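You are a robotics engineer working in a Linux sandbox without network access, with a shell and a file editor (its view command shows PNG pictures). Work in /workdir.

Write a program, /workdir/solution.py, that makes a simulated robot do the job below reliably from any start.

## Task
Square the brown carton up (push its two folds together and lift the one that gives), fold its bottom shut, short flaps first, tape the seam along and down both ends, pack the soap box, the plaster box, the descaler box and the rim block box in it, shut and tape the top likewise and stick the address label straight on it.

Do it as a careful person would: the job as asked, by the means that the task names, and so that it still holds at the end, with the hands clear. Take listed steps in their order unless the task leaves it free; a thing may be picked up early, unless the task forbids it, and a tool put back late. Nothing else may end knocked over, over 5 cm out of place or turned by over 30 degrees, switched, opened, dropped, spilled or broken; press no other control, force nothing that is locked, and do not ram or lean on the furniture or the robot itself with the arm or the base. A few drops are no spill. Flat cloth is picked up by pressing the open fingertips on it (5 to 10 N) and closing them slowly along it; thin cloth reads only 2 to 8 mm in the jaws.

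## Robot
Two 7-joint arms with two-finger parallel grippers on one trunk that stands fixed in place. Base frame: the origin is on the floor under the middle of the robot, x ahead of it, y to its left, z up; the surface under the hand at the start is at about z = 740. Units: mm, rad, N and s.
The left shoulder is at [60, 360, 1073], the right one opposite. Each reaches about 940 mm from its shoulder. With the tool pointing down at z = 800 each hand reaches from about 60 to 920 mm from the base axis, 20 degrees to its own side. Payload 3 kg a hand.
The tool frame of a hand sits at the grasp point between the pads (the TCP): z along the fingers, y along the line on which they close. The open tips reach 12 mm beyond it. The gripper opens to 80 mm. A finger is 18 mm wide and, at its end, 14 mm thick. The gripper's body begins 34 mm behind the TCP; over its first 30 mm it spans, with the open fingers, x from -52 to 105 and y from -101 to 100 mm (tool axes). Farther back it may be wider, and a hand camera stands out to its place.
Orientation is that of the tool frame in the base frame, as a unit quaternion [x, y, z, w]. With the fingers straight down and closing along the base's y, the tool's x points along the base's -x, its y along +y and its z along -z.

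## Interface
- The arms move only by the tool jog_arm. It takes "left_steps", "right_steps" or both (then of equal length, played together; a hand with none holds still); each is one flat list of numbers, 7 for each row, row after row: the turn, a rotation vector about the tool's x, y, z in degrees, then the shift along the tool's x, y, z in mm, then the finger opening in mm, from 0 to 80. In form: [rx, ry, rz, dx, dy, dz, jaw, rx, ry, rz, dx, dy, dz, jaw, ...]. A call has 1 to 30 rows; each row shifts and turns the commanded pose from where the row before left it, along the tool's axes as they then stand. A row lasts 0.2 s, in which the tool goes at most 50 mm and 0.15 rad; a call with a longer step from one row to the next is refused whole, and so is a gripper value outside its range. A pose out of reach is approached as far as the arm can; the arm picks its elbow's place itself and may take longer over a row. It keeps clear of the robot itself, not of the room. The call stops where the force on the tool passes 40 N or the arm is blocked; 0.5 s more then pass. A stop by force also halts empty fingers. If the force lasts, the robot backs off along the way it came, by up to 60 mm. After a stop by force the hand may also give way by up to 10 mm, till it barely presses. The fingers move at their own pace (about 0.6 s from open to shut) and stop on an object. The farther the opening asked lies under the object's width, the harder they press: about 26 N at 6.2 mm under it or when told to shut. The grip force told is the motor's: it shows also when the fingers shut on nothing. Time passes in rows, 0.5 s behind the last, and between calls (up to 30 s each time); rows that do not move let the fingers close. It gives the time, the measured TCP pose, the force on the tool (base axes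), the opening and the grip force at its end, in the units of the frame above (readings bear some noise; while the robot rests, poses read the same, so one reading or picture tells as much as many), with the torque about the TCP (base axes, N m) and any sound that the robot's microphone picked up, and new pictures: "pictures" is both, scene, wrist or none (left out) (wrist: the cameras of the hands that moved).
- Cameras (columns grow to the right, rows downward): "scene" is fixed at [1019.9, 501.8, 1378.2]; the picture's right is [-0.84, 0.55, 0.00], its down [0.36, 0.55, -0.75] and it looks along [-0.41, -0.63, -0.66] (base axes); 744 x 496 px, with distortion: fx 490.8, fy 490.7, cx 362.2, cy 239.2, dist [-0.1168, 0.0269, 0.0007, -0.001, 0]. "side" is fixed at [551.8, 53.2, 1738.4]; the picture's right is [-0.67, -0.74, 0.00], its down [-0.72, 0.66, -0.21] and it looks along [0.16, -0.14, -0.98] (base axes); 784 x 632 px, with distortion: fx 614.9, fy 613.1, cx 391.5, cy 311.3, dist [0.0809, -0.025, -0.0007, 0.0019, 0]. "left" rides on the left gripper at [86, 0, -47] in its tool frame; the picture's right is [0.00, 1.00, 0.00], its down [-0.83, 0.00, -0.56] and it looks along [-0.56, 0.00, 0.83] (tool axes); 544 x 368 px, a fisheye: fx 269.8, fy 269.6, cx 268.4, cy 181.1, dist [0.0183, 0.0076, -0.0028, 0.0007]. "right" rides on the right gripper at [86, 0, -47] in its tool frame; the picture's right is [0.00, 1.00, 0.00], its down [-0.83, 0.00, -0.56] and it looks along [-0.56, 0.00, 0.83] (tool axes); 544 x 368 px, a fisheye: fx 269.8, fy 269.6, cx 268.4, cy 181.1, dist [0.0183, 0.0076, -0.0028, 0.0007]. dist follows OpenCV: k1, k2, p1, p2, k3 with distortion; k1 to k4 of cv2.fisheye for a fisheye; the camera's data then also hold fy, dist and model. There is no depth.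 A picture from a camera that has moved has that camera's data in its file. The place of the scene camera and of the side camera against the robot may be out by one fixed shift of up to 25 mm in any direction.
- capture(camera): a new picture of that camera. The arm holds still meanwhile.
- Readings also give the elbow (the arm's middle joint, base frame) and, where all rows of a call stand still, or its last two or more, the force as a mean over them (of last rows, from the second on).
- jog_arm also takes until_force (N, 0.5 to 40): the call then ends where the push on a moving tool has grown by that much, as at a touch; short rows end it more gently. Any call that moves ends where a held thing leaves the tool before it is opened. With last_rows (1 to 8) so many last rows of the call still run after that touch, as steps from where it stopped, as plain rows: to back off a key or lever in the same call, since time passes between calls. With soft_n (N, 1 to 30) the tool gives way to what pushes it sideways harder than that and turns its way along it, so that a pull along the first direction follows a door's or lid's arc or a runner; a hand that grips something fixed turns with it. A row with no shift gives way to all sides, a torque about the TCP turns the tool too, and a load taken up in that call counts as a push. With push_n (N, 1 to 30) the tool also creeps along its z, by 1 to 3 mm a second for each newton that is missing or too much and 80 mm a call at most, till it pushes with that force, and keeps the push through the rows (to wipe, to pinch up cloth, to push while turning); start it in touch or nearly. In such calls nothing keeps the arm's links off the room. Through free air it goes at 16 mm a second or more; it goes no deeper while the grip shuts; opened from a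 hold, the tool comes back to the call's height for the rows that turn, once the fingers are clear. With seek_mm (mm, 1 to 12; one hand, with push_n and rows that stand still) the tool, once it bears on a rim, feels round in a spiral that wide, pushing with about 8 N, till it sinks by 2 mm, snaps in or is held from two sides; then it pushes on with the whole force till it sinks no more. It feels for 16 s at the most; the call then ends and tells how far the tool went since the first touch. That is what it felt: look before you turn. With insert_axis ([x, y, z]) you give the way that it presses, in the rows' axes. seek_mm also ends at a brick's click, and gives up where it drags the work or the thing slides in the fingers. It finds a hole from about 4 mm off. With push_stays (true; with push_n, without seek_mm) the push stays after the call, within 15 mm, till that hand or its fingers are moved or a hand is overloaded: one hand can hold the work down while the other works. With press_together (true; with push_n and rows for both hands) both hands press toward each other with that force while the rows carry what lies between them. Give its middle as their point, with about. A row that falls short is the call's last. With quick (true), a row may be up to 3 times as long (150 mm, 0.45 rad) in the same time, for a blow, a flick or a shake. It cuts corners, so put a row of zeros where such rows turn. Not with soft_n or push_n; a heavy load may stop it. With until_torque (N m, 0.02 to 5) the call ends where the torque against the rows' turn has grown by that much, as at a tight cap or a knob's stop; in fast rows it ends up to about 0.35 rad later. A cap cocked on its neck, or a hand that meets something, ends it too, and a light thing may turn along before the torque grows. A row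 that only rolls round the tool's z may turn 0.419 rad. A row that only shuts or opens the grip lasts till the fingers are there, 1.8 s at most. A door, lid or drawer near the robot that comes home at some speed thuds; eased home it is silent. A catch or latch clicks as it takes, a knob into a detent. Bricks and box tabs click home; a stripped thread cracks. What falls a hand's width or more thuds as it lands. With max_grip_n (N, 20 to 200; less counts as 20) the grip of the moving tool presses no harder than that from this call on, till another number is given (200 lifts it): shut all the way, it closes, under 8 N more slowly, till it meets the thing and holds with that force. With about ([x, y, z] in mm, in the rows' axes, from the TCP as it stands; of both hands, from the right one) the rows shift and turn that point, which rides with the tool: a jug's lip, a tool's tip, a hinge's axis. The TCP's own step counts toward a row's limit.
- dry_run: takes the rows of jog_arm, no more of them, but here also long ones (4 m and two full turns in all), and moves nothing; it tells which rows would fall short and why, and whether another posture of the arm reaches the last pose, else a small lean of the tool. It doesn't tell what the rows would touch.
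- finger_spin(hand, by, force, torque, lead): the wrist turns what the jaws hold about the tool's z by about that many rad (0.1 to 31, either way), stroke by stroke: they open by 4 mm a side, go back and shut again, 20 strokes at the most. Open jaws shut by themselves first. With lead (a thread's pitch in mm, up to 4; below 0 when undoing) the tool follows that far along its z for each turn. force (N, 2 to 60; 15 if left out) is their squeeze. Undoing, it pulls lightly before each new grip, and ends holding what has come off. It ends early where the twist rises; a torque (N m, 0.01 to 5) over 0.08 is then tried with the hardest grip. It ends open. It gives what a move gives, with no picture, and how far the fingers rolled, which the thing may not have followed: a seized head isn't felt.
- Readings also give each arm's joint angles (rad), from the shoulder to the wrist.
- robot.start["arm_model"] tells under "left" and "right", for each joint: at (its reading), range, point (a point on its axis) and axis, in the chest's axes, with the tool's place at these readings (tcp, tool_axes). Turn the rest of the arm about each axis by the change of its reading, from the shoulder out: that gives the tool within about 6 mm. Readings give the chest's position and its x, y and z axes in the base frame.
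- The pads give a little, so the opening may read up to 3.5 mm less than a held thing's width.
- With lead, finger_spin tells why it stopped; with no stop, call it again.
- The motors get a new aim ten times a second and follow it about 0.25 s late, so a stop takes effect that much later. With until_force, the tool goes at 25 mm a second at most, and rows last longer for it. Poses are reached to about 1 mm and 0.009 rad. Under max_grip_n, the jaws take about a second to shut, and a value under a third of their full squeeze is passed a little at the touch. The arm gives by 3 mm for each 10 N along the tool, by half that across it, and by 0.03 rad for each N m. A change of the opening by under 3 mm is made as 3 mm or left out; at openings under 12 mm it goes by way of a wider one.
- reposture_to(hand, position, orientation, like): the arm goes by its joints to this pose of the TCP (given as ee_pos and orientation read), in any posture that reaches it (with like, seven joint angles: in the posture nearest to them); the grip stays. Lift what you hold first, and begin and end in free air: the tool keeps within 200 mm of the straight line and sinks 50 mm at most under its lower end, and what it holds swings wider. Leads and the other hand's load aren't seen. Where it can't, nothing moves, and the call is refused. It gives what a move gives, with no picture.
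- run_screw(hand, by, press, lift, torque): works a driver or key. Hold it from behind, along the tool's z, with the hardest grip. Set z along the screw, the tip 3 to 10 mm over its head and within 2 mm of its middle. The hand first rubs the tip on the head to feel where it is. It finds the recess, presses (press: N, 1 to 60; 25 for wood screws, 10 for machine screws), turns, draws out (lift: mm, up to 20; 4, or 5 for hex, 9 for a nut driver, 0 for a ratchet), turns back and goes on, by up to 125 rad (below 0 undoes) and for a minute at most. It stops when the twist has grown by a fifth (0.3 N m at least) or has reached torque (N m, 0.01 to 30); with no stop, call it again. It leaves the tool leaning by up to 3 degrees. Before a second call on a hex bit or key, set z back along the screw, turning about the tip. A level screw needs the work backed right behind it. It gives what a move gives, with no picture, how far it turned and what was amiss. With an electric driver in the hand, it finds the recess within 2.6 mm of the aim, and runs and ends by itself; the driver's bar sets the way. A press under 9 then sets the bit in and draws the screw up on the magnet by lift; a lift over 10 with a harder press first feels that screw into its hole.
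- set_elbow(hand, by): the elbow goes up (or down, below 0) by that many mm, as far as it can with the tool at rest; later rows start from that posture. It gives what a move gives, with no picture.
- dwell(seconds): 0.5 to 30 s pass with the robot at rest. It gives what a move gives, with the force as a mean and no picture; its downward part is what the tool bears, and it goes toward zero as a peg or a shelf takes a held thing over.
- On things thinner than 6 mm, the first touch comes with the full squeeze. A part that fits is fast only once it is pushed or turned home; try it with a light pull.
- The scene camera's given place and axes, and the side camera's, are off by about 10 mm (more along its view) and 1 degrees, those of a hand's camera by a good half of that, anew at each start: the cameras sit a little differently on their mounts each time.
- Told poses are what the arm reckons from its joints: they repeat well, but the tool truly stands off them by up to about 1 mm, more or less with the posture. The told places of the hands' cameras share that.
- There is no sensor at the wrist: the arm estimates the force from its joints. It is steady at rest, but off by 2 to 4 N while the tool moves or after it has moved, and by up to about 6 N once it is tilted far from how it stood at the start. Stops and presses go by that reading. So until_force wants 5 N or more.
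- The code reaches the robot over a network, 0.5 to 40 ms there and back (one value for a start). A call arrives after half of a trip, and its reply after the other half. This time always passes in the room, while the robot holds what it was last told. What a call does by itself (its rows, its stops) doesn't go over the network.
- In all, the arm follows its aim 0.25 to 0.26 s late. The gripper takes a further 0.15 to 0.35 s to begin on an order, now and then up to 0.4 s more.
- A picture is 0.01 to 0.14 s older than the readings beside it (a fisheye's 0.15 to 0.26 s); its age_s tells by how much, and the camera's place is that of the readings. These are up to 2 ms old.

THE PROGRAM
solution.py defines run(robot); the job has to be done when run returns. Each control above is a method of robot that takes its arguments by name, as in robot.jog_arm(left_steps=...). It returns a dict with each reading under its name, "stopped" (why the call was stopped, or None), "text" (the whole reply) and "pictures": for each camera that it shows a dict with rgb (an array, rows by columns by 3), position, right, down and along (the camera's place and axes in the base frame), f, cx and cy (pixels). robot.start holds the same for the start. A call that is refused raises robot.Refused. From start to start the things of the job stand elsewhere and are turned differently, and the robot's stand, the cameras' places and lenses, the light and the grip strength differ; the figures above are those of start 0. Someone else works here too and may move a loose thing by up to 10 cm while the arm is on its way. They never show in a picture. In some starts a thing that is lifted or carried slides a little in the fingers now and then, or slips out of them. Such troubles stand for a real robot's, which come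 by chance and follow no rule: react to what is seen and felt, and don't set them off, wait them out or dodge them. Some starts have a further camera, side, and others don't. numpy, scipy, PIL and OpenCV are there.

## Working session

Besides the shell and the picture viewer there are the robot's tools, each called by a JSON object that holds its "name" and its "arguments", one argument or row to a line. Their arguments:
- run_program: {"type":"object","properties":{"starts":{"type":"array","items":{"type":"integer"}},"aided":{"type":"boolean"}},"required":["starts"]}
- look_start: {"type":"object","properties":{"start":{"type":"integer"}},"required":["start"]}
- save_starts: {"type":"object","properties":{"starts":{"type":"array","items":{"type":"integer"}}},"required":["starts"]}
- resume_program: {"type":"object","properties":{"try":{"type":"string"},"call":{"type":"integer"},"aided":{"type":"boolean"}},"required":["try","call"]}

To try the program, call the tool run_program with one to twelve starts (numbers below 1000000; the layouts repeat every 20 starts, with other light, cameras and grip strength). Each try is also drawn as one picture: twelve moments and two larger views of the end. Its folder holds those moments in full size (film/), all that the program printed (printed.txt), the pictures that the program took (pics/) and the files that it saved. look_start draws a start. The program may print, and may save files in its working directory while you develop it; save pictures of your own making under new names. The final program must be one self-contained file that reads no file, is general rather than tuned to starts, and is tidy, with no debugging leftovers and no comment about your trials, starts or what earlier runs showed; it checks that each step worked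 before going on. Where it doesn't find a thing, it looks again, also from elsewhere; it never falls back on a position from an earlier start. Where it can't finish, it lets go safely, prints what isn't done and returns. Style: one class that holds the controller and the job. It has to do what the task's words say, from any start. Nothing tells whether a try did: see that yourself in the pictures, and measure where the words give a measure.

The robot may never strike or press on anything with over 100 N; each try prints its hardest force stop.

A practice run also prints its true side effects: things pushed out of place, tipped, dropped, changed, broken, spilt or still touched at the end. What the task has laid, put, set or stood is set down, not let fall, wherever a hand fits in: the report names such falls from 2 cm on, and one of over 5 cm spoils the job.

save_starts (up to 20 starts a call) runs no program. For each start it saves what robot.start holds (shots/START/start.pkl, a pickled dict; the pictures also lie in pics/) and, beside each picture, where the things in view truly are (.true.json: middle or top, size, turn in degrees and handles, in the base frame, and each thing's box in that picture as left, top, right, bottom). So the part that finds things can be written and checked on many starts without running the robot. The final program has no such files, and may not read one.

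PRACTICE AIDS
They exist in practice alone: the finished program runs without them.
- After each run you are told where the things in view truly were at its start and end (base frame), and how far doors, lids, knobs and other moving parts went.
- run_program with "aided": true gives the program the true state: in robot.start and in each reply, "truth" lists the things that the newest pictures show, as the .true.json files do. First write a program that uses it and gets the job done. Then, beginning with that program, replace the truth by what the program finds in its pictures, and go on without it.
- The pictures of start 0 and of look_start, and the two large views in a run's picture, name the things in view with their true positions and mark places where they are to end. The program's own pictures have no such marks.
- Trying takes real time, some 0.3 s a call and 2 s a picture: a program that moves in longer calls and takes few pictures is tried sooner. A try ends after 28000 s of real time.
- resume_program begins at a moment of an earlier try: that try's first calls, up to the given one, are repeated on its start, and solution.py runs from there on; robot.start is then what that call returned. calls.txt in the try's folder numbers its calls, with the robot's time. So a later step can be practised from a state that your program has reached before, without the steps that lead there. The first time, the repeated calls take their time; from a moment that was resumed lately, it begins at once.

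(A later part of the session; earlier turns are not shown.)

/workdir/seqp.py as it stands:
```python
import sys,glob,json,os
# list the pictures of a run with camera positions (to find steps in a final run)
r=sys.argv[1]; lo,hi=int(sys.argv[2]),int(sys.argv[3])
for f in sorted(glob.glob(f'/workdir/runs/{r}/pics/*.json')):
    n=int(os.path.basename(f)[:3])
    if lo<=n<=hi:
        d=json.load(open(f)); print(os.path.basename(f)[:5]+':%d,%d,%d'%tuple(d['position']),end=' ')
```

```bash
cd /workdir && cat src/g_pack.py
```

```text
    # ------------------------------------------------------------ packing

    def find_level(self, views, colour, stances):
        """A thing that lies level in one of these ways (size, top): its x, y, heading and size, or None."""
        best, least = None, 0.45
        for size, top in stances:
            guess = spot(views, colour, size[:2], top, (520, 1030, -160, 460)) if least < 0.75 else None
            if guess is not None:
                found, share = fit(level_model(size, top - size[2] / 2), guess, (14, 14, 10), views, colour)
                if share > least:
                    best, least = np.r_[found, size], share + 0.05
        return best

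    def look_round(self, name):
        """Find the label and the boxes that are not packed, looking further while the one named is missing."""
        things = {key: (colour, [(size, self.table + size[2]) for size in ((a, b, c), (a, c, b), (b, c, a))])
                  for key, (colour, (a, b, c)) in BOXES.items() if key not in self.packed}
        things['label'] = 'white', [(LABEL, self.table + FEEDER_HEIGHT)]
        for places in (((700, 110, 0, -6), (690, 210, -35, -6)), ((600, 100, 0, -25), (740, 20, 30, -10)),
                       ((620, 300, 0, -20), (760, 240, -20, 0))):
            views = []
            for x, y, yaw, pitch in places:
                self.move(looking(x, y, self.table + 260, yaw, pitch))
                views += self.look('left')
            found = {key: self.find_level(views, *thing) for key, thing in things.items()}
            if found['label'] is not None and abs(wrap(found['label'][2], 180)) < 60:
                self.label = np.r_[found['label'][:2], wrap(found['label'][2], 180)]
            if found[name] is not None and self.label is not None:
                return {key: box for key, box in found.items() if key in BOXES and box is not None}
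        raise RuntimeError('the %s is not to be seen' % name)

    def box_parts(self, box):
        return level_model(box[3:], self.table + box[5] / 2)(box)

    def obstacles(self, boxes):
        axes = rot(Z, self.label[2])
        parts = [(FEEDER, vec(*self.label[:2], self.table + FEEDER_HEIGHT / 2) + 14 * axes[:, 0], axes)]
        parts += standing_model(self.rim, self.lower_flaps)(self.carton)
        return parts + [part for box in boxes for part in self.box_parts(box)]

    def over_box(self, box, up, jaw=None):
        """The left hand's pose for taking a box by its long sides, the camera to the left."""
        left = rot(Z, 90 + wrap(box[2] - 90, 180)) @ X
        axes = rot(np.cross(left, Z), -4) @ frame(-Z, left)
        return vec(*box[:2], self.table + box[5] - 5 + up), axes, box[4] + 20 if jaw is None else jaw

    def drag_box(self, box, others):
        """Press the shut fingers on a box and slide it to the nearest spot where it can be taken, or else inward."""
        def clear(shift):
            gaps = [gap(self.box_parts(box + part * np.r_[shift, 0, 0, 0]), others) for part in np.linspace(0, 1, 6)]
            return box[0] + shift[0] >= 630 and min(gaps) >= min(8, gaps[0])

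        top, axes = vec(*box[:2], self.table + box[5]), rot(Z, box[2])
        inward = SHOULDER['left'] - top
        shifts = [reach * rot(Z, turn) @ X for reach in range(20, 200, 15) for turn in range(0, 360, 20)]
        rooms = [arm_room('left', moved(self.over_box(box, 0), shift), others) for shift in shifts]
        choices = [shift for spare in (14, 5) for shift, room in zip(shifts, rooms) if room >= spare]
        shift = next(filter(clear, choices + sorted(shifts, key=lambda shift: -shift @ inward)), None)
        if shift is None:
            raise RuntimeError('there is no room to take a box')
        corner = top + axes @ (np.sign(inward @ axes) * np.r_[box[3:5] / 2 - 13, 0])
        self.stroke('left', [top, corner], [shift], others)

    def topple_box(self, box, others):
        """Tip a box that has fallen on a side or an end flat again, to where it has more room."""
        def room(way):
            fallen = np.r_[box[:2] + way[:2] * (box[4] + box[5] + 20) / 2, box[2:4], box[5] + 20, box[4]]
            return min(15, fallen[0] - 600, gap(self.box_parts(fallen), others))

        way = max((rot(Z, 180 + wrap(box[2] + 90, 180) + turn) @ X for turn in (0, 180)), key=room)
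        edge = vec(*box[:2], self.table + box[5]) + (box[4] / 2 - 7) * way
        self.stroke('left', [edge], tipping(way, box[5]), others)

    def take_box(self, name):
        colour, size = BOXES[name]
        for _ in range(5):
            boxes = self.look_round(name)
            self.move((None, rot(Z, -45) @ DOWN))
            box = boxes.pop(name)
            others = self.obstacles(boxes.values())
            self.note('room', name, arm_room('left', self.over_box(box, 0), others))
            if box[5] > size[2]:
                self.topple_box(box, others)
            elif arm_room('left', self.over_box(box, 0), others) < 2:
                self.drag_box(box, others)
            else:
                break
        else:
            raise RuntimeError('the %s does not come to lie clear' % name)
        self.move(self.over_box(box, 220))
        self.let_down('left', self.over_box(box, 65))
        self.trim('left')
        close, share = fit(level_model(size, self.table + size[2] / 2), box[:3], (8, 8, 5), self.look('left'), colour)
        if share < 0.45 or norm(close - box[:3]) > 8:
            raise RuntimeError('the %s is no longer there' % name)
        box[:3] = close
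        self.let_down('left', self.over_box(box, 0))
        self.taken_from = self.over_box(box, 0)
        if not self.shut('left', size[1], 20):
            raise RuntimeError('the %s is not between the fingers' % name)
        self.move([self.over_box(box, 20, 0), self.over_box(box, 215, 0)], step=25)

    def inside(self, x, z, jaw, tilt=0, lean=4):
        """The left hand's pose in the open carton, with its body and its camera clear of the walls."""
        centre, along, left = self.place()
        return (vec(*centre[:2], self.table + z) + x * along - 27 * left,
                rot(left, tilt) @ rot(along, -lean) @ frame(-Z, left), jaw)

    def see_inside(self, name, floor, xs):
        """How far along the carton a box lies on a floor of this height, near one of these places; else None."""
        colour, size = BOXES[name]
        self.move(self.inside(0, 235, 80), self.watching(), step=30)
        views = self.look(*HANDS)
        self.locate(views, 15)
        centre, along, left = self.place()
        model = level_model(size, self.table + floor + size[2] / 2)
        guesses = [(*(centre + x * along - 27 * left)[:2], self.carton[2] + 90) for x in xs]
        fits = [fit(model, guess, (12, 12, 10), views[:1], colour) for guess in guesses]
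        found, share = max(fits, key=lambda entry: entry[1])
        self.note('packed', name, (vec(*found[:2], 0) - centre) @ np.column_stack([along, left]), share)
        return (vec(*found[:2], 0) - centre) @ along if share > 0.35 else None

    def watching(self):
        return looking(560, -400, self.table + 300, 45)

    def put_in(self, name, x, floor):
        """Set a box down in the carton, this far along it; one that has slipped in there is taken up again."""
        def lower(along, jaw):
            self.let_down('left', [self.inside(0, 150, jaw), self.inside(along, z + 22, jaw, tilt)])
            self.move(self.inside(along, z, jaw, tilt), step=3, until_force=10)
            if self.pose('left')[0][2] > self.table + z + 9:
                raise RuntimeError('the hand does not go down to the place of the %s' % name)

        _, width, height = BOXES[name][1]
        tilt = 4 if x == 0 and floor + height < 47 else 0
        z = max(floor + height - 5, 42 - 130 * sin(tilt))
        fallen = self.see_inside(name, floor, (x - 20, x, x + 20)) if self.carried == name else None
        if fallen is None:
            self.move(right=self.watching())
            self.take_box(name)
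            self.carried = name
        else:
            lower(np.clip(fallen, -18, 18), 76)
            if not self.shut('left', width, 20):
                raise RuntimeError('the %s is not between the fingers' % name)
            self.move([moved(self.aim['left'], 22 * Z), self.inside(0, 150, 0)], step=15)
        self.move(self.inside(0, 245, 0), step=25)
        self.locate(self.look('right'), 15)
        self.move(self.inside(0, 245, 0), step=15)
        lower(x, 0)
        self.wait('left', 4, width + 14)
        self.packed[name] = floor
        self.move([moved(self.aim['left'], 22 * Z), self.inside(0, 150, None), self.inside(0, 235, None)], step=20)

    def pack_at_end(self, name):
        """Put a box in, then reach down behind it and spread the fingers, which slides it to the far end."""
        if name not in self.packed:
            self.put_in(name, 18, 2 * BOARD)
        for _ in range(3):
            x = self.see_inside(name, 2 * BOARD, (15, 40, 65, 90))
            if x is None:
                break
            if x > 72:
                return
            self.move([self.inside(0, 150, 0), self.inside(-23, 64, 0, 10, 6)], step=15, max_grip_n=200)
            if self.move(self.inside(-23, 43, 0, 10, 6), step=4, until_force=8):
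                self.move([self.inside(-20, 43, 40, 10, 6), self.inside(-12, 45, 80, 5)]
                          + [self.inside(10, 45, 80)] * 2 + [self.inside(0, 50, 50)], step=4)
            self.move([self.inside(0, 150, None), self.inside(0, 235, None)], step=20)
        raise RuntimeError('the %s does not lie at the end of the carton' % name)

    def pack_on_pile(self, name):
        """Put a box on the pile in the middle, where the short flaps pass on both sides of it."""
        if name not in self.packed:
            self.put_in(name, 0, BOARD + sum(BOXES[below][1][2] for below in list(self.packed)[1:]))
        if self.see_inside(name, self.packed[name], (0,)) is None:
            raise RuntimeError('the %s does not lie on the pile' % name)

    def slide_out(self):
        """Push the packed carton out by its near end, being too heavy to be slid that way by its sides."""
        def pushing(x, z):
            return touching(vec(*centre[:2], self.table + z) + (x - LENGTH / 2 - BOARD) * along - 10 * left,
                            frame(along - 0.6 * Z, -Z), 80, -9)

        centre, along, left = self.place()
        way = self.misplacement()[0]
        self.rest('right')
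        if way > 8:
            self.move([self.inside(0, 270, 80), (vec(470, 60, self.table + 270), DOWN), pushing(-60, 200),
                       pushing(-25, 50)])
            self.move(pushing(way, 50), step=5)
            self.move([pushing(way - 30, 50), pushing(way - 70, 230)], step=20)
            self.carton[:2] += way * along[:2]
        self.rest('left')
        self.review()
        self.straighten()
```

```bash
cd /workdir && python3 seqp.py 136_start547 0 70 | head -70; ls runs/136_start547; cat rv.py
```

```text
000_l:438,125,1076 000_r:512,-337,1132 000_s:603,-757,1516 000_s:774,-62,1775 003_l:474,119,1048 003_r:474,-400,1048 006_l:593,326,1035 006_r:613,-134,1034 008_l:647,130,1093 008_r:646,-400,1092 011_l:585,-45,1028 011_r:590,-630,1027 013_l:543,99,913 013_r:562,-400,911 016_l:526,147,1003 016_r:546,-468,1003 020_r:587,-290,1106 022_r:602,-123,1074 028_l:708,22,862 028_r:542,-543,875 037_r:587,-289,1106 039_r:603,-122,1074 043_l:660,51,847 043_r:660,-565,864 053_r:587,-290,1107 055_r:602,-123,1075 059_l:659,52,846 059_r:660,-566,863 069_r:586,-290,1106 calls.txt
film
film.png
pics
printed.txt
solution.py
# views from the saved pictures of a run
from k1 import *
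import json,glob,os
from PIL import Image
CAM=np.column_stack([(0,1,0),unit(V(-0.83,0,-0.56)),unit(V(-0.56,0,0.83))])
def load(f,jaw=80,mount=np.zeros(6)):
    d=json.load(open(f[:-4]+'.json')); d['rgb']=np.array(Image.open(f).convert('RGB'))
    u,_,vt=np.linalg.svd(np.column_stack([d['right'],d['down'],d['along']])); R=u@vt@CAM.T
    return make_view(d,(vec(*d['position'])-R@V(86,0,-47),R,jaw),mount)
def calib(run):
    p=f'/workdir/runs/{run}/calib.pkl'
    if not os.path.exists(p):
        M,G={},{}
        for h in HANDS:
            fs=[f for f in sorted(glob.glob(f'/workdir/runs/{run}/pics/*_{h}.png')) if not os.path.basename(f).startswith('000')][:6]
            vs=[load(f) for f in fs]; M[h],n=find_mount(vs); G[h]=table_colour(vs,740)
        pickle.dump((M,G),open(p,'wb'))
    return pickle.load(open(p,'rb'))
def view(run,name,jaw=80):
    M,G=calib(run); h=name.split('_')[1]; v=load(f'/workdir/runs/{run}/pics/{name}.png',jaw,M[h]); develop(v,G[h]); return v
def draw(v,parts,out=None):
    im=v.rgb.copy(); _,px,n,sd=visible_edges(parts,v)
    for a,s in zip(px,sd): im[int(a[1]+.5),int(a[0]+.5)]=(255,0,0) if s else (0,255,255)
    if out: Image.fromarray(im).save(out)
    return im
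```

```bash
cd /workdir && cat src/a_geom.py src/b_vision.py
```

```text
"""Erect, tape, pack and label a carton with two arms, seeing through the hand cameras.

Lengths are in mm and angles in degrees.  A pose is (position, rotation matrix, jaw opening).
"""
import math
import re
from contextlib import suppress
from functools import partial
from itertools import combinations, product
from types import SimpleNamespace

import cv2
import numpy as np
from scipy.ndimage import gaussian_filter1d
from scipy.optimize import least_squares
from scipy.spatial.transform import Rotation

X, Y, Z = np.eye(3)
HANDS = ('left', 'right')


def vec(*values):
    return np.array(values, float)


def sin(degrees):
    return math.sin(math.radians(degrees))


def cos(degrees):
    return math.cos(math.radians(degrees))


def norm(v):
    return float(np.linalg.norm(v))


def unit(v):
    return v / np.linalg.norm(v, axis=-1, keepdims=True)


def wrap(degrees, period=360):
    return (degrees + period / 2) % period - period / 2


def from_rotvec(v):
    return cv2.Rodrigues(np.asarray(v, float))[0]


def to_rotvec(matrix):
    return Rotation.from_matrix(matrix).as_rotvec()


def rot(axis, degrees):
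    return from_rotvec(unit(axis) * math.radians(degrees))


def frame(z, x):
    """The rotation with this z axis whose x axis is nearest to x."""
    z = unit(z)
    x = unit(x - z * (x @ z))
    return np.column_stack([x, np.cross(z, x), z])


def moved(pose, shift):
    return (pose[0] + shift, *pose[1:])


DOWN = frame(-Z, -X)


# ---------------------------------------------------------------- hand cameras

def project(view, points):
    """Pixels of points of the room in a fisheye view; those far off its axis land outside."""
    c = (points - view.origin) @ view.axes
    radius = np.hypot(c[..., 0], c[..., 1]) + 1e-9
    t = np.arctan2(radius, c[..., 2])
    t2, k = t * t, view.dist
    bent = np.where(t < 1.4, t * (1 + t2 * (k[0] + t2 * (k[1] + t2 * (k[2] + t2 * k[3])))), 9.0)
    return c[..., :2] * (bent / radius)[..., None] * view.focal + view.centre


def camera_rays(view, pixels):
    """Unit rays through pixels, in the camera's own axes."""
    xy = (pixels - view.centre) / view.focal
    bent = np.linalg.norm(xy, axis=-1, keepdims=True) + 1e-9
    t, k = bent, view.dist
    for _ in range(6):
        t2 = t * t
        t = bent / (1 + t2 * (k[0] + t2 * (k[1] + t2 * (k[2] + t2 * k[3]))))
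    return np.concatenate([xy / bent * np.sin(t), np.cos(t)], axis=-1)


def remount(view, mount):
    """Place a view by its told pose and the error of its camera's mount (turn, then shift)."""
    origin, axes = view.told
    view.origin = origin + axes @ mount[3:]
    view.axes = axes @ from_rotvec(np.radians(mount[:3]))


def make_view(picture, tool, mount):
    u, _, vt = np.linalg.svd(np.column_stack([picture['right'], picture['down'], picture['along']]))
    view = SimpleNamespace(
        told=(vec(*picture['position']), u @ vt), tool=tool, rgb=np.ascontiguousarray(picture['rgb']),
        focal=vec(picture['f'], picture['fy']), centre=vec(picture['cx'], picture['cy']), dist=picture['dist'])
    remount(view, mount)
    view.free = free_pixels(view)
    return view


def free_pixels(view):
    """Mask of the pixels that show neither the camera's own hand nor the rim of its lens."""
    height, width = view.rgb.shape[:2]
    grid = np.stack(np.meshgrid(np.arange(width), np.arange(height)), axis=-1)
    mask = (np.linalg.norm(grid - view.centre, axis=-1) < 1.08 * view.focal[0]).astype(np.uint8)
    position, axes, jaw = view.tool
    half = jaw / 2
    parts = [((-35, 35), (-105, 105), (-60, -30))]
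    for side in (-1, 1):
        parts.append(((-13, 13), (side * (half - 4), side * (half + 19)), (-14, 16)))
        parts.append(((-15, 15), (side * (half + 2), side * (half + 31)), (-40, -6)))
    for part in parts:
        corners = np.array(list(product(part[0], np.linspace(*part[1], 7), part[2])))
        pixels = np.clip(project(view, position + corners @ axes.T), -2000, 2000)
        if part is parts[0]:
            pixels = pixels[corners[:, 2] > -40]
            outline = np.vstack([pixels[7:], [[width * 2, height * 2], [-width, height * 2]]])
            cv2.fillPoly(mask, [outline.astype(np.int32)], 0)
        else:
            cv2.fillConvexPoly(mask, cv2.convexHull(pixels.astype(np.int32)), 0)
    mask[:2] = mask[-2:] = mask[:, :2] = mask[:, -2:] = 0
    return mask


def features(view):
    grey = cv2.cvtColor(view.rgb, cv2.COLOR_RGB2GRAY)
    found, codes = cv2.SIFT_create(contrastThreshold=0.01, edgeThreshold=8).detectAndCompute(grey, view.free)
    rays = camera_rays(view, np.array([point.pt for point in found]) - 0.25)
    return rays, np.sqrt(codes / codes.sum(axis=1, keepdims=True))


def matched_rays(views):
    """For each pair of views, the rays to the details that both of them show."""
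    found = [features(view) for view in views]
    pairs = []
    for i, j in combinations(range(len(views)), 2):
        (rays_i, codes_i), (rays_j, codes_j) = found[i], found[j]
        planes = unit(np.cross(rays_i @ views[i].axes.T, views[j].origin - views[i].origin))
        likeness = np.where(np.abs(planes @ views[j].axes @ rays_j.T) < 0.08, codes_i @ codes_j.T, 0)
        best = np.argsort(-likeness, axis=1)[:, :2]
        rows = np.arange(len(best))
        apart = np.sqrt(np.maximum(2 - 2 * likeness[rows[:, None], best], 0))
        sure = (apart[:, 0] < np.minimum(0.5, 0.75 * apart[:, 1])) & (likeness.argmax(axis=0)[best[:, 0]] == rows)
        pairs.append((views[i], views[j], rays_i[sure], rays_j[best[sure, 0]]))
    return pairs


def find_mount(views):
    """The mount error that makes the views of one camera agree, and how many details then do."""
    pairs = matched_rays(views)

    def misfit(mount):
        for view in views:
            remount(view, mount)
        errors = []
        for first, second, rays_1, rays_2 in pairs:
            rays_1, rays_2 = rays_1 @ first.axes.T, rays_2 @ second.axes.T
            base = second.origin - first.origin
            plane_1, plane_2 = np.cross(rays_1, base), np.cross(rays_2, base)
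            scale = first.focal[0] / np.sqrt((plane_1 ** 2 + plane_2 ** 2).sum(axis=1))
            errors.append(scale * (plane_1 * rays_2).sum(axis=1))
        return np.concatenate(errors + [mount[:3], mount[3:] / 15])

    mount = np.zeros(6)
    for pixels in (4, 1.5, 0.5):
        mount = least_squares(misfit, mount, loss='cauchy', f_scale=pixels, x_scale=[1, 1, 1, 6, 6, 6]).x
    return mount, int((np.abs(misfit(mount)) < 1).sum())


# ---------------------------------------------------------------- colours and edges

# Hues as log(red / green) and log(blue / green) against the table's, and how far off they may be.
HUES = {'brown': (0.38, -0.49, 24), 'red': (1.0, -0.2, 22), 'purple': (0.6, 0.21, 26), 'green': (-0.29, -0.44, 35),
        'blue': (-0.25, 0.29, 35), 'yellow': (0.27, -0.95, 15), 'red or orange': (0.65, -0.5, 55)}


def ramp(value, none, full):
    return np.clip((value - none) / (full - none), 0, 1)


def lookup(image, pixels):
    """Values of an image at pixels of any shape, zero outside it."""
    flat = pixels.reshape(-1, pixels.shape[-2], 2).astype(np.float32)
    return cv2.remap(image, flat, None, cv2.INTER_LINEAR).reshape(pixels.shape[:-1] + image.shape[2:])


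def log_colours(view):
    """Two hue channels and the brightness."""
    red, green, blue = cv2.split(np.log(cv2.GaussianBlur(view.rgb.astype(np.float32), (0, 0), 0.7) + 8))
    return cv2.merge([red - green, blue - green, (red + green + blue) / 3])


def table_colour(views, table):
    """The commonest colour in the table's plane."""
    grid = np.stack(np.meshgrid(np.arange(580, 1000, 10), np.arange(-650, 400, 10), [table]), axis=-1)[:, :, 0]
    pixels = [project(view, grid) for view in views]
    colours = np.vstack([lookup(log_colours(view), at)[lookup(view.free, at) > 0] for view, at in zip(views, pixels)])
    counts, us, vs = np.histogram2d(colours[:, 0], colours[:, 1], bins=100, range=((-1, 1), (-1, 1)))
    i, j = np.unravel_index(cv2.GaussianBlur(counts, (0, 0), 1).argmax(), counts.shape)
    return np.median(colours[np.hypot(colours[:, 0] - us[i], colours[:, 1] - vs[j]) < 0.08], axis=0)


def develop(view, ground):
    """Add the colours against the table's, and the edges (by twice their angle), to a view."""
    view.colours = log_colours(view) - np.float32(ground)
    weighted = view.colours * np.float32([1.5, 1.5, 1])
    gx, gy = cv2.Sobel(weighted, -1, 1, 0, scale=1 / 8), cv2.Sobel(weighted, -1, 0, 1, scale=1 / 8)
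    xx, xy, yy = (gx * gx).sum(axis=2), (gx * gy).sum(axis=2), (gy * gy).sum(axis=2)
    strongest = cv2.dilate(xx + yy, np.ones((5, 5), np.uint8)) + 0.025 ** 2
    view.edges = cv2.merge([(xx - yy) / strongest, 2 * xy / strongest]) * view.free[..., None]
    view.tints = {}


def tint(view, colour):
    """How surely each pixel has this colour, from 0 to 1."""
    if colour not in view.tints:
        u, v, light = cv2.split(view.colours)
        if colour == 'white':
            sure = ramp(light, -0.15, 0.2) * ramp(np.hypot(u - 0.15, v + 0.12), 0.17, 0.1)
        else:
            u0, v0, spread = HUES[colour]
            along = (u * u0 + v * v0) / (u0 * u0 + v0 * v0)
            off = np.abs(np.degrees(np.arctan2(u * v0 - v * u0, u * u0 + v * v0)))
            sure = ramp(along, 0.58 if colour == 'brown' else 0.4, 0.8) * ramp(off, spread, 0.6 * spread)
        view.tints[colour] = sure.astype(np.float32)
    return view.tints[colour]


def seen_share(views, images, points):
    """For each point the mean of the images over the views that show it, and the number of these."""
    total, count = 0, 0
    for view, image in zip(views, images):
        pixels = project(view, points)
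        shown = lookup(view.free, pixels) > 0
        total, count = total + shown * lookup(image, pixels), count + shown
    return total / np.maximum(count, 1), count


# ---------------------------------------------------------------- fitting solid models to views
# A model turns a vector of parameters into parts: (shape, position, axes).

def block(size, tinted=True, spacing=9):
    half = np.array(size, float) / 2
    points, tangents = [], []
    for axis in np.flatnonzero(half > 3):
        count = math.ceil(2 * half[axis] / spacing)
        for step, first, second in product((np.arange(count) + 0.5) / count * 2 - 1, (-1, 1), (-1, 1)):
            points.append(np.insert([float(first), second], axis, step) * half)
            tangents.append(np.eye(3)[axis])
    return SimpleNamespace(points=np.array(points), tangents=np.array(tangents), tinted=tinted,
                           normals=np.vstack([np.eye(3), -np.eye(3)]), offsets=np.r_[half, half])


def cylinder(radius, height, tinted=True):
    turn = np.linspace(0, 2 * np.pi, 40, endpoint=False)
    out = np.column_stack([np.cos(turn), np.sin(turn), 0 * turn])
    return SimpleNamespace(points=np.vstack([radius * out + side * height / 2 * Z for side in (1, -1)]),
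                           tangents=np.tile(np.cross(Z, out), (2, 1)), tinted=tinted,
                           normals=np.vstack([out, Z, -Z]), offsets=np.r_[[radius] * 40, height / 2, height / 2])


def first_hit(parts, origin, rays):
    """How far each ray goes before it meets a part, and whether that part has the model's colour."""
    distance, tinted = np.full(len(rays), np.inf), np.zeros(len(rays))
    for shape, position, axes in parts:
        normals = shape.normals @ axes.T
        speed = rays @ normals.T + 1e-12
        reach = (shape.offsets - normals @ (origin - position)) / speed
        enter = np.where(speed < 0, reach, -np.inf).max(axis=1)
        hit = (enter > 0) & (enter < np.where(speed > 0, reach, np.inf).min(axis=1)) & (enter < distance)
        distance[hit], tinted[hit] = enter[hit], shape.tinted
    return distance, tinted


def edge_points(parts):
    return np.vstack([position + shape.points @ axes.T for shape, position, axes in parts])


def visible_edges(parts, view):
    """The edge points that a view shows: numbers, pixels, normals, and the side that the colour is on."""
    points = edge_points(parts)
    pixels = project(view, points)
    along = project(view, points + np.vstack([shape.tangents @ axes.T for shape, _, axes in parts])) - pixels
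    away = np.linalg.norm(points - view.origin, axis=1)
    shown = np.flatnonzero((lookup(view.free, pixels) > 0) & (np.linalg.norm(along, axis=1) * away > 60))
    distance, _ = first_hit(parts, view.origin, unit(points[shown] - view.origin))
    shown = shown[distance > away[shown] - 0.7]
    normals = unit(along[shown][:, ::-1] * [1, -1])
    sides = [first_hit(parts, view.origin, camera_rays(view, pixels[shown] + step * normals) @ view.axes.T)[1]
             for step in (1.2, -1.2)]
    return shown, pixels[shown], normals, sides[0] - sides[1]


def evidence(view, colour, pixels, normals, sides, offsets):
    """How much the picture looks like the model's edge, at these offsets across each edge point."""
    across = pixels[:, None] + normals[:, None] * offsets[:, None]
    doubled = np.column_stack([normals[:, 0] ** 2 - normals[:, 1] ** 2, 2 * normals[:, 0] * normals[:, 1]])
    edge = np.maximum((lookup(view.edges, across) * doubled[:, None]).sum(axis=2), 0)
    image, step = tint(view, colour), 2.5 * normals[:, None]
    change = sides[:, None] * (lookup(image, across + step) - lookup(image, across - step))
    return edge * np.where(sides[:, None] == 0, 0.5, 0.4 + 1.6 * np.maximum(change, 0))


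def judge(model, params, views, colour):
    """The net support for a model's edges, and the share of its outline that is really there."""
    support, outline = 0, []
    parts = model(params)
    for view in views:
        _, pixels, normals, sides = visible_edges(parts, view)
        if len(pixels):
            found = evidence(view, colour, pixels, normals, sides, np.linspace(-1.5, 1.5, 5)).max(axis=1)
            support += (found - np.where(sides == 0, 0.15, 0.6)).sum()
            outline += list(found[sides != 0] > 0.6)
    return support, sum(outline) / (len(outline) + 5)


def refine(model, params, span, views, colour):
    """The best parameters within about this span, with the model's motion taken as linear."""
    parts = model(params)
    free = np.flatnonzero(span)
    nudged = np.array([edge_points(model(params + 0.1 * span * np.eye(len(span))[i])) for i in free])
    seen = [(view, *visible_edges(parts, view)) for view in views]
    seen = [entry for entry in seen if len(entry[1])]
    if not seen:
        return params
    slopes = np.hstack([10 * ((project(view, nudged[:, shown]) - pixels) * normals).sum(axis=2)
                        for view, shown, pixels, normals, _ in seen])
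    reach = np.clip(2 * np.percentile(np.linalg.norm(slopes, axis=0), 90), 4, 70)
    offsets = np.linspace(-reach, reach, 161)
    profiles = np.vstack([evidence(view, colour, *edges, offsets) for view, _, *edges in seen])
    profiles = gaussian_filter1d(profiles, 4, axis=1)
    profiles[:, [0, -1]] = 0
    profiles /= profiles.max(axis=1).mean() + 1e-6
    rows, random = np.arange(len(profiles)), np.random.default_rng(0)
    trials = random.uniform(-1, 1, (1500, len(free))) * random.uniform(0, 1, (1500, 1)) ** 0.3
    for width in (0.2, 0.12, 0.07, 0.04, 0.02, 0):
        columns = np.clip(np.rint(80 + trials @ slopes * (80 / reach)), 0, 160).astype(int)
        order = np.argsort((trials ** 2).sum(axis=1) - profiles[rows, columns].sum(axis=1))
        best = trials[order[:12]]
        changed = random.random((360, len(free))) < max(0.5, 1 / len(free))
        trials = np.vstack([best, np.repeat(best, 30, axis=0) + changed * random.normal(0, width, changed.shape)])
    result = params.copy()
    result[free] += best.mean(axis=0) * span[free]
    return result


def fit(model, guess, span, views, colour, scan=()):
    """Fit a model to views from a guess; gives its parameters and the share of its outline found.

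    The parameters named in scan move few edges, and are also tried one by one over their whole span.
    """
    params, span = np.array(guess, float), np.array(span, float)
    for scale in (1, 0.4, 0.15, 0.08):
        params = refine(model, params, span * scale, views, colour)
        for i in scan if scale == 0.15 else ():
            values = np.r_[params[i], guess[i] + np.arange(-span[i], span[i] + 1, 2.5)]
            trials = np.where(np.arange(len(span)) == i, values[:, None], params)
            params = max(trials, key=lambda p: judge(model, p, views, colour)[0])
    return params, judge(model, params, views, colour)[1]


def spot(views, colour, size, height, area):
    """Where a level rectangle of this colour lies in an area (x, x, y, y): x, y and the long side's heading."""
    xs, ys = np.arange(area[0], area[1], 4.0), np.arange(area[2], area[3], 4.0)
    grid = np.stack(np.meshgrid(xs, ys, [height], indexing='ij'), axis=-1)[:, :, 0]
    share, _ = seen_share(views, [tint(view, colour) for view in views], grid)
    steps = 4.0 * np.arange(-int(math.hypot(*size) / 8 + 4), int(math.hypot(*size) / 8 + 4) + 1)
    best = (-1, None)
    for heading in range(0, 180, 6):
        long = np.abs(steps[:, None] * cos(heading) + steps * sin(heading)) - size[0] / 2
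        short = np.abs(steps * cos(heading) - steps[:, None] * sin(heading)) - size[1] / 2
        outside = np.maximum(long, short)
        inner, rim = outside <= 0, (outside > 0) & (outside < 14)
        score = cv2.filter2D(share.astype(np.float32), -1, inner / inner.sum() - 0.7 * rim / rim.sum(),
                             borderType=cv2.BORDER_CONSTANT)
        i, j = np.unravel_index(score.argmax(), score.shape)
        if score[i, j] > best[0]:
            best = (score[i, j], vec(xs[i], ys[j], heading))
    return best[1] if best[0] > 0.2 else None


# ---------------------------------------------------------------- the things of the job

LENGTH, WIDTH, HEIGHT, FLAP, BOARD = 240, 170, 101, 86, 3.5
BOXES = {'rim block box': ('yellow', (88, 50, 32)), 'descaler box': ('blue', (80, 48, 34)),
         'plaster box': ('green', (90, 52, 26)), 'soap box': ('purple', (85, 54, 30))}
FLAP_STAGES = (0, 0, 0, 0), (0, 65, 0, 65), (0, 88, 40, 88), (42, 88, 35, 88), (90, 90, 90, 90)
LABEL, PINCH, FEEDER_HEIGHT = (114, 76, 1), 17, 75
GUN_HEIGHT, GUN_GRASP, ROLLER = 29, vec(43, 0, -3), vec(230, -34.5, 0)
GUN_STANCES = ((GUN_HEIGHT, np.eye(3)), (GUN_HEIGHT, rot(X, 180)),
               (18, rot(Y, -7) @ rot(X, 90)), (32, rot(Y, -20) @ rot(X, -90)))
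GUN_COLOUR, GUN_HAND = 'red or orange', rot(Y, -15) @ DOWN

WALLS = [block((side, BOARD, HEIGHT)) for side in (LENGTH, WIDTH)]
FLAPS = [block((side, BOARD, FLAP)) for side in (LENGTH - 6, WIDTH - 6)]
HANDLE, STRIP = block((127.5, 20.6, 30), spacing=6), block((103, 1, 48), spacing=3)
ROLL, HUB, WHEEL = cylinder(53.5, 48), cylinder(36.5, 49.5), cylinder(12, 48)
FEEDER, TABLE = block((144, 120, FEEDER_HEIGHT + 2)), block((2000, 2000, 40), spacing=500)
PALM, CAMERA, FINGER = block((62, 202, 70)), block((160, 50, 80)), block((18, 16, 46))
WRIST, FOREARM = cylinder(52, 120), cylinder(46, 150)


def carton_parts(centre, axes, corner, upper, lower):
    """Walls and flaps round the third axis; corner is 90 when square.

    The flaps are folded in by the angles given, in the order right, far, left, near.
    """
    along, across, up = axes.T
    slant = cos(corner) * along + sin(corner) * across
    folds = [centre + s * LENGTH / 2 * along + t * WIDTH / 2 * slant for s, t in ((-1, -1), (1, -1), (1, 1), (-1, 1))]
    parts = []
    for i, run in enumerate((along, slant, -along, -slant)):
        inward = np.cross(up, run)
        middle = (folds[i] + folds[(i + 1) % 4]) / 2 - BOARD / 2 * inward
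        parts.append((WALLS[i % 2], middle, np.column_stack([run, inward, up])))
        for end, angle in ((1, upper[i]), (-1, lower[i])):
            out = end * cos(angle) * up + sin(angle) * inward
            hinge = middle + end * (HEIGHT / 2 - BOARD * (i % 2)) * up
            parts.append((FLAPS[i % 2], hinge + FLAP / 2 * out, np.column_stack([run, np.cross(out, run), out])))
    return parts


def lying_model(table):
    """The carton lying on a long wall: that wall's x, y and heading, and the angle of its corner."""
    def model(p):
        along = rot(Z, p[2]) @ X
        centre = vec(p[0], p[1], table + BOARD) + WIDTH / 2 * (cos(p[3]) * along + sin(p[3]) * Z)
        return carton_parts(centre, np.column_stack([along, Z, np.cross(along, Z)]), p[3], [0] * 4, [0] * 4)
    return model


def standing_model(rim, lower):
    """The carton standing on end: x, y, heading, the angle of its corner and its upper flaps' angles."""
    def model(p):
        return carton_parts(vec(p[0], p[1], rim - HEIGHT / 2), rot(Z, p[2]), p[3], p[4:8], [lower] * 4)
    return model


def level_model(size, z):
    """A block that lies level with its middle at this height: x, y and heading."""
    shape = block(size, spacing=5)
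    return lambda p: [(shape, vec(p[0], p[1], z), rot(Z, p[2]))]


def gun_parts(position, axes):
    """The tape gun, from the middle of its handle: x to the nose, y to the roll, z along the roll's axis."""
    roll = position + axes @ vec(124, 25.6, 0)
    return [(HANDLE, position, axes), (ROLL, roll, axes), (HUB, roll, axes), (WHEEL, position + axes @ ROLLER, axes),
            (STRIP, position + axes @ vec(195, 5, 0), axes @ rot(Z, -62))]


def resting_gun(table, height, turn):
    """The tape gun on the table, flat or on an edge: its handle's x, y and heading."""
    return lambda p: gun_parts(vec(p[0], p[1], table + height), rot(Z, p[2]) @ turn)


def gap(first, second):
    """About how far two lists of parts are apart; below zero where they overlap."""
    return min((((points - position) @ axes) @ shape.normals.T - shape.offsets).max(axis=1).min()
               for points, parts in ((edge_points(first), second), (edge_points(second), first))
               for shape, position, axes in parts)
```

```bash
cd /workdir && python3 - <<'E'
from PIL import Image,ImageDraw
L=[('136_start547',n) for n in ('003_left','020_right','022_right','028_left','043_left','059_left')]+[('136_start544',n) for n in ('000_left','003_left','022_right')]
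im=Image.new('RGB',(3*544,3*368))
import os
for k,(r,n) in enumerate(L):
    f=f'runs/{r}/pics/{n}.png'
    if os.path.exists(f):
        im.paste(Image.open(f).convert('RGB'),(k%3*544,k//3*368)); ImageDraw.Draw(im).text((k%3*544+4,k//3*368+4),r+' '+n,fill=(255,255,0))
im.save('v/a.png')
E
sed -n 45,80p runs/136_start547/calls.txt | tr '\n' ';'; ls shots | head -50 | tr '\n' ' '
```

```text
45 84.6 s jog_arm;46 86.1 s jog_arm;47 88.3 s jog_arm;48 92.4 s jog_arm;49 97.0 s jog_arm;50 97.7 s jog_arm;51 100.8 s jog_arm;52 102.2 s jog_arm;53 102.9 s jog_arm;54 104.7 s jog_arm;55 105.4 s jog_arm;56 107.4 s jog_arm;57 111.1 s jog_arm;58 111.8 s jog_arm;59 113.8 s jog_arm;60 116.2 s jog_arm;61 117.1 s jog_arm;62 118.2 s jog_arm;63 119.6 s jog_arm;64 122.7 s jog_arm;65 123.4 s jog_arm;66 129.6 s jog_arm;67 133.4 s jog_arm;68 135.3 s jog_arm;69 141.0 s jog_arm;70 143.6 s jog_arm;71 144.7 s jog_arm;72 149.2 s jog_arm;73 151.0 s jog_arm;74 152.1 s jog_arm;75 153.3 s jog_arm;76 154.6 s jog_arm;77 157.9 s jog_arm;78 158.7 s jog_arm;79 162.3 s jog_arm;80 163.0 s jog_arm;0 1 10 11 12 13 14 15 16 17 18 19 2 3 4 5 6 7 8 9 
```

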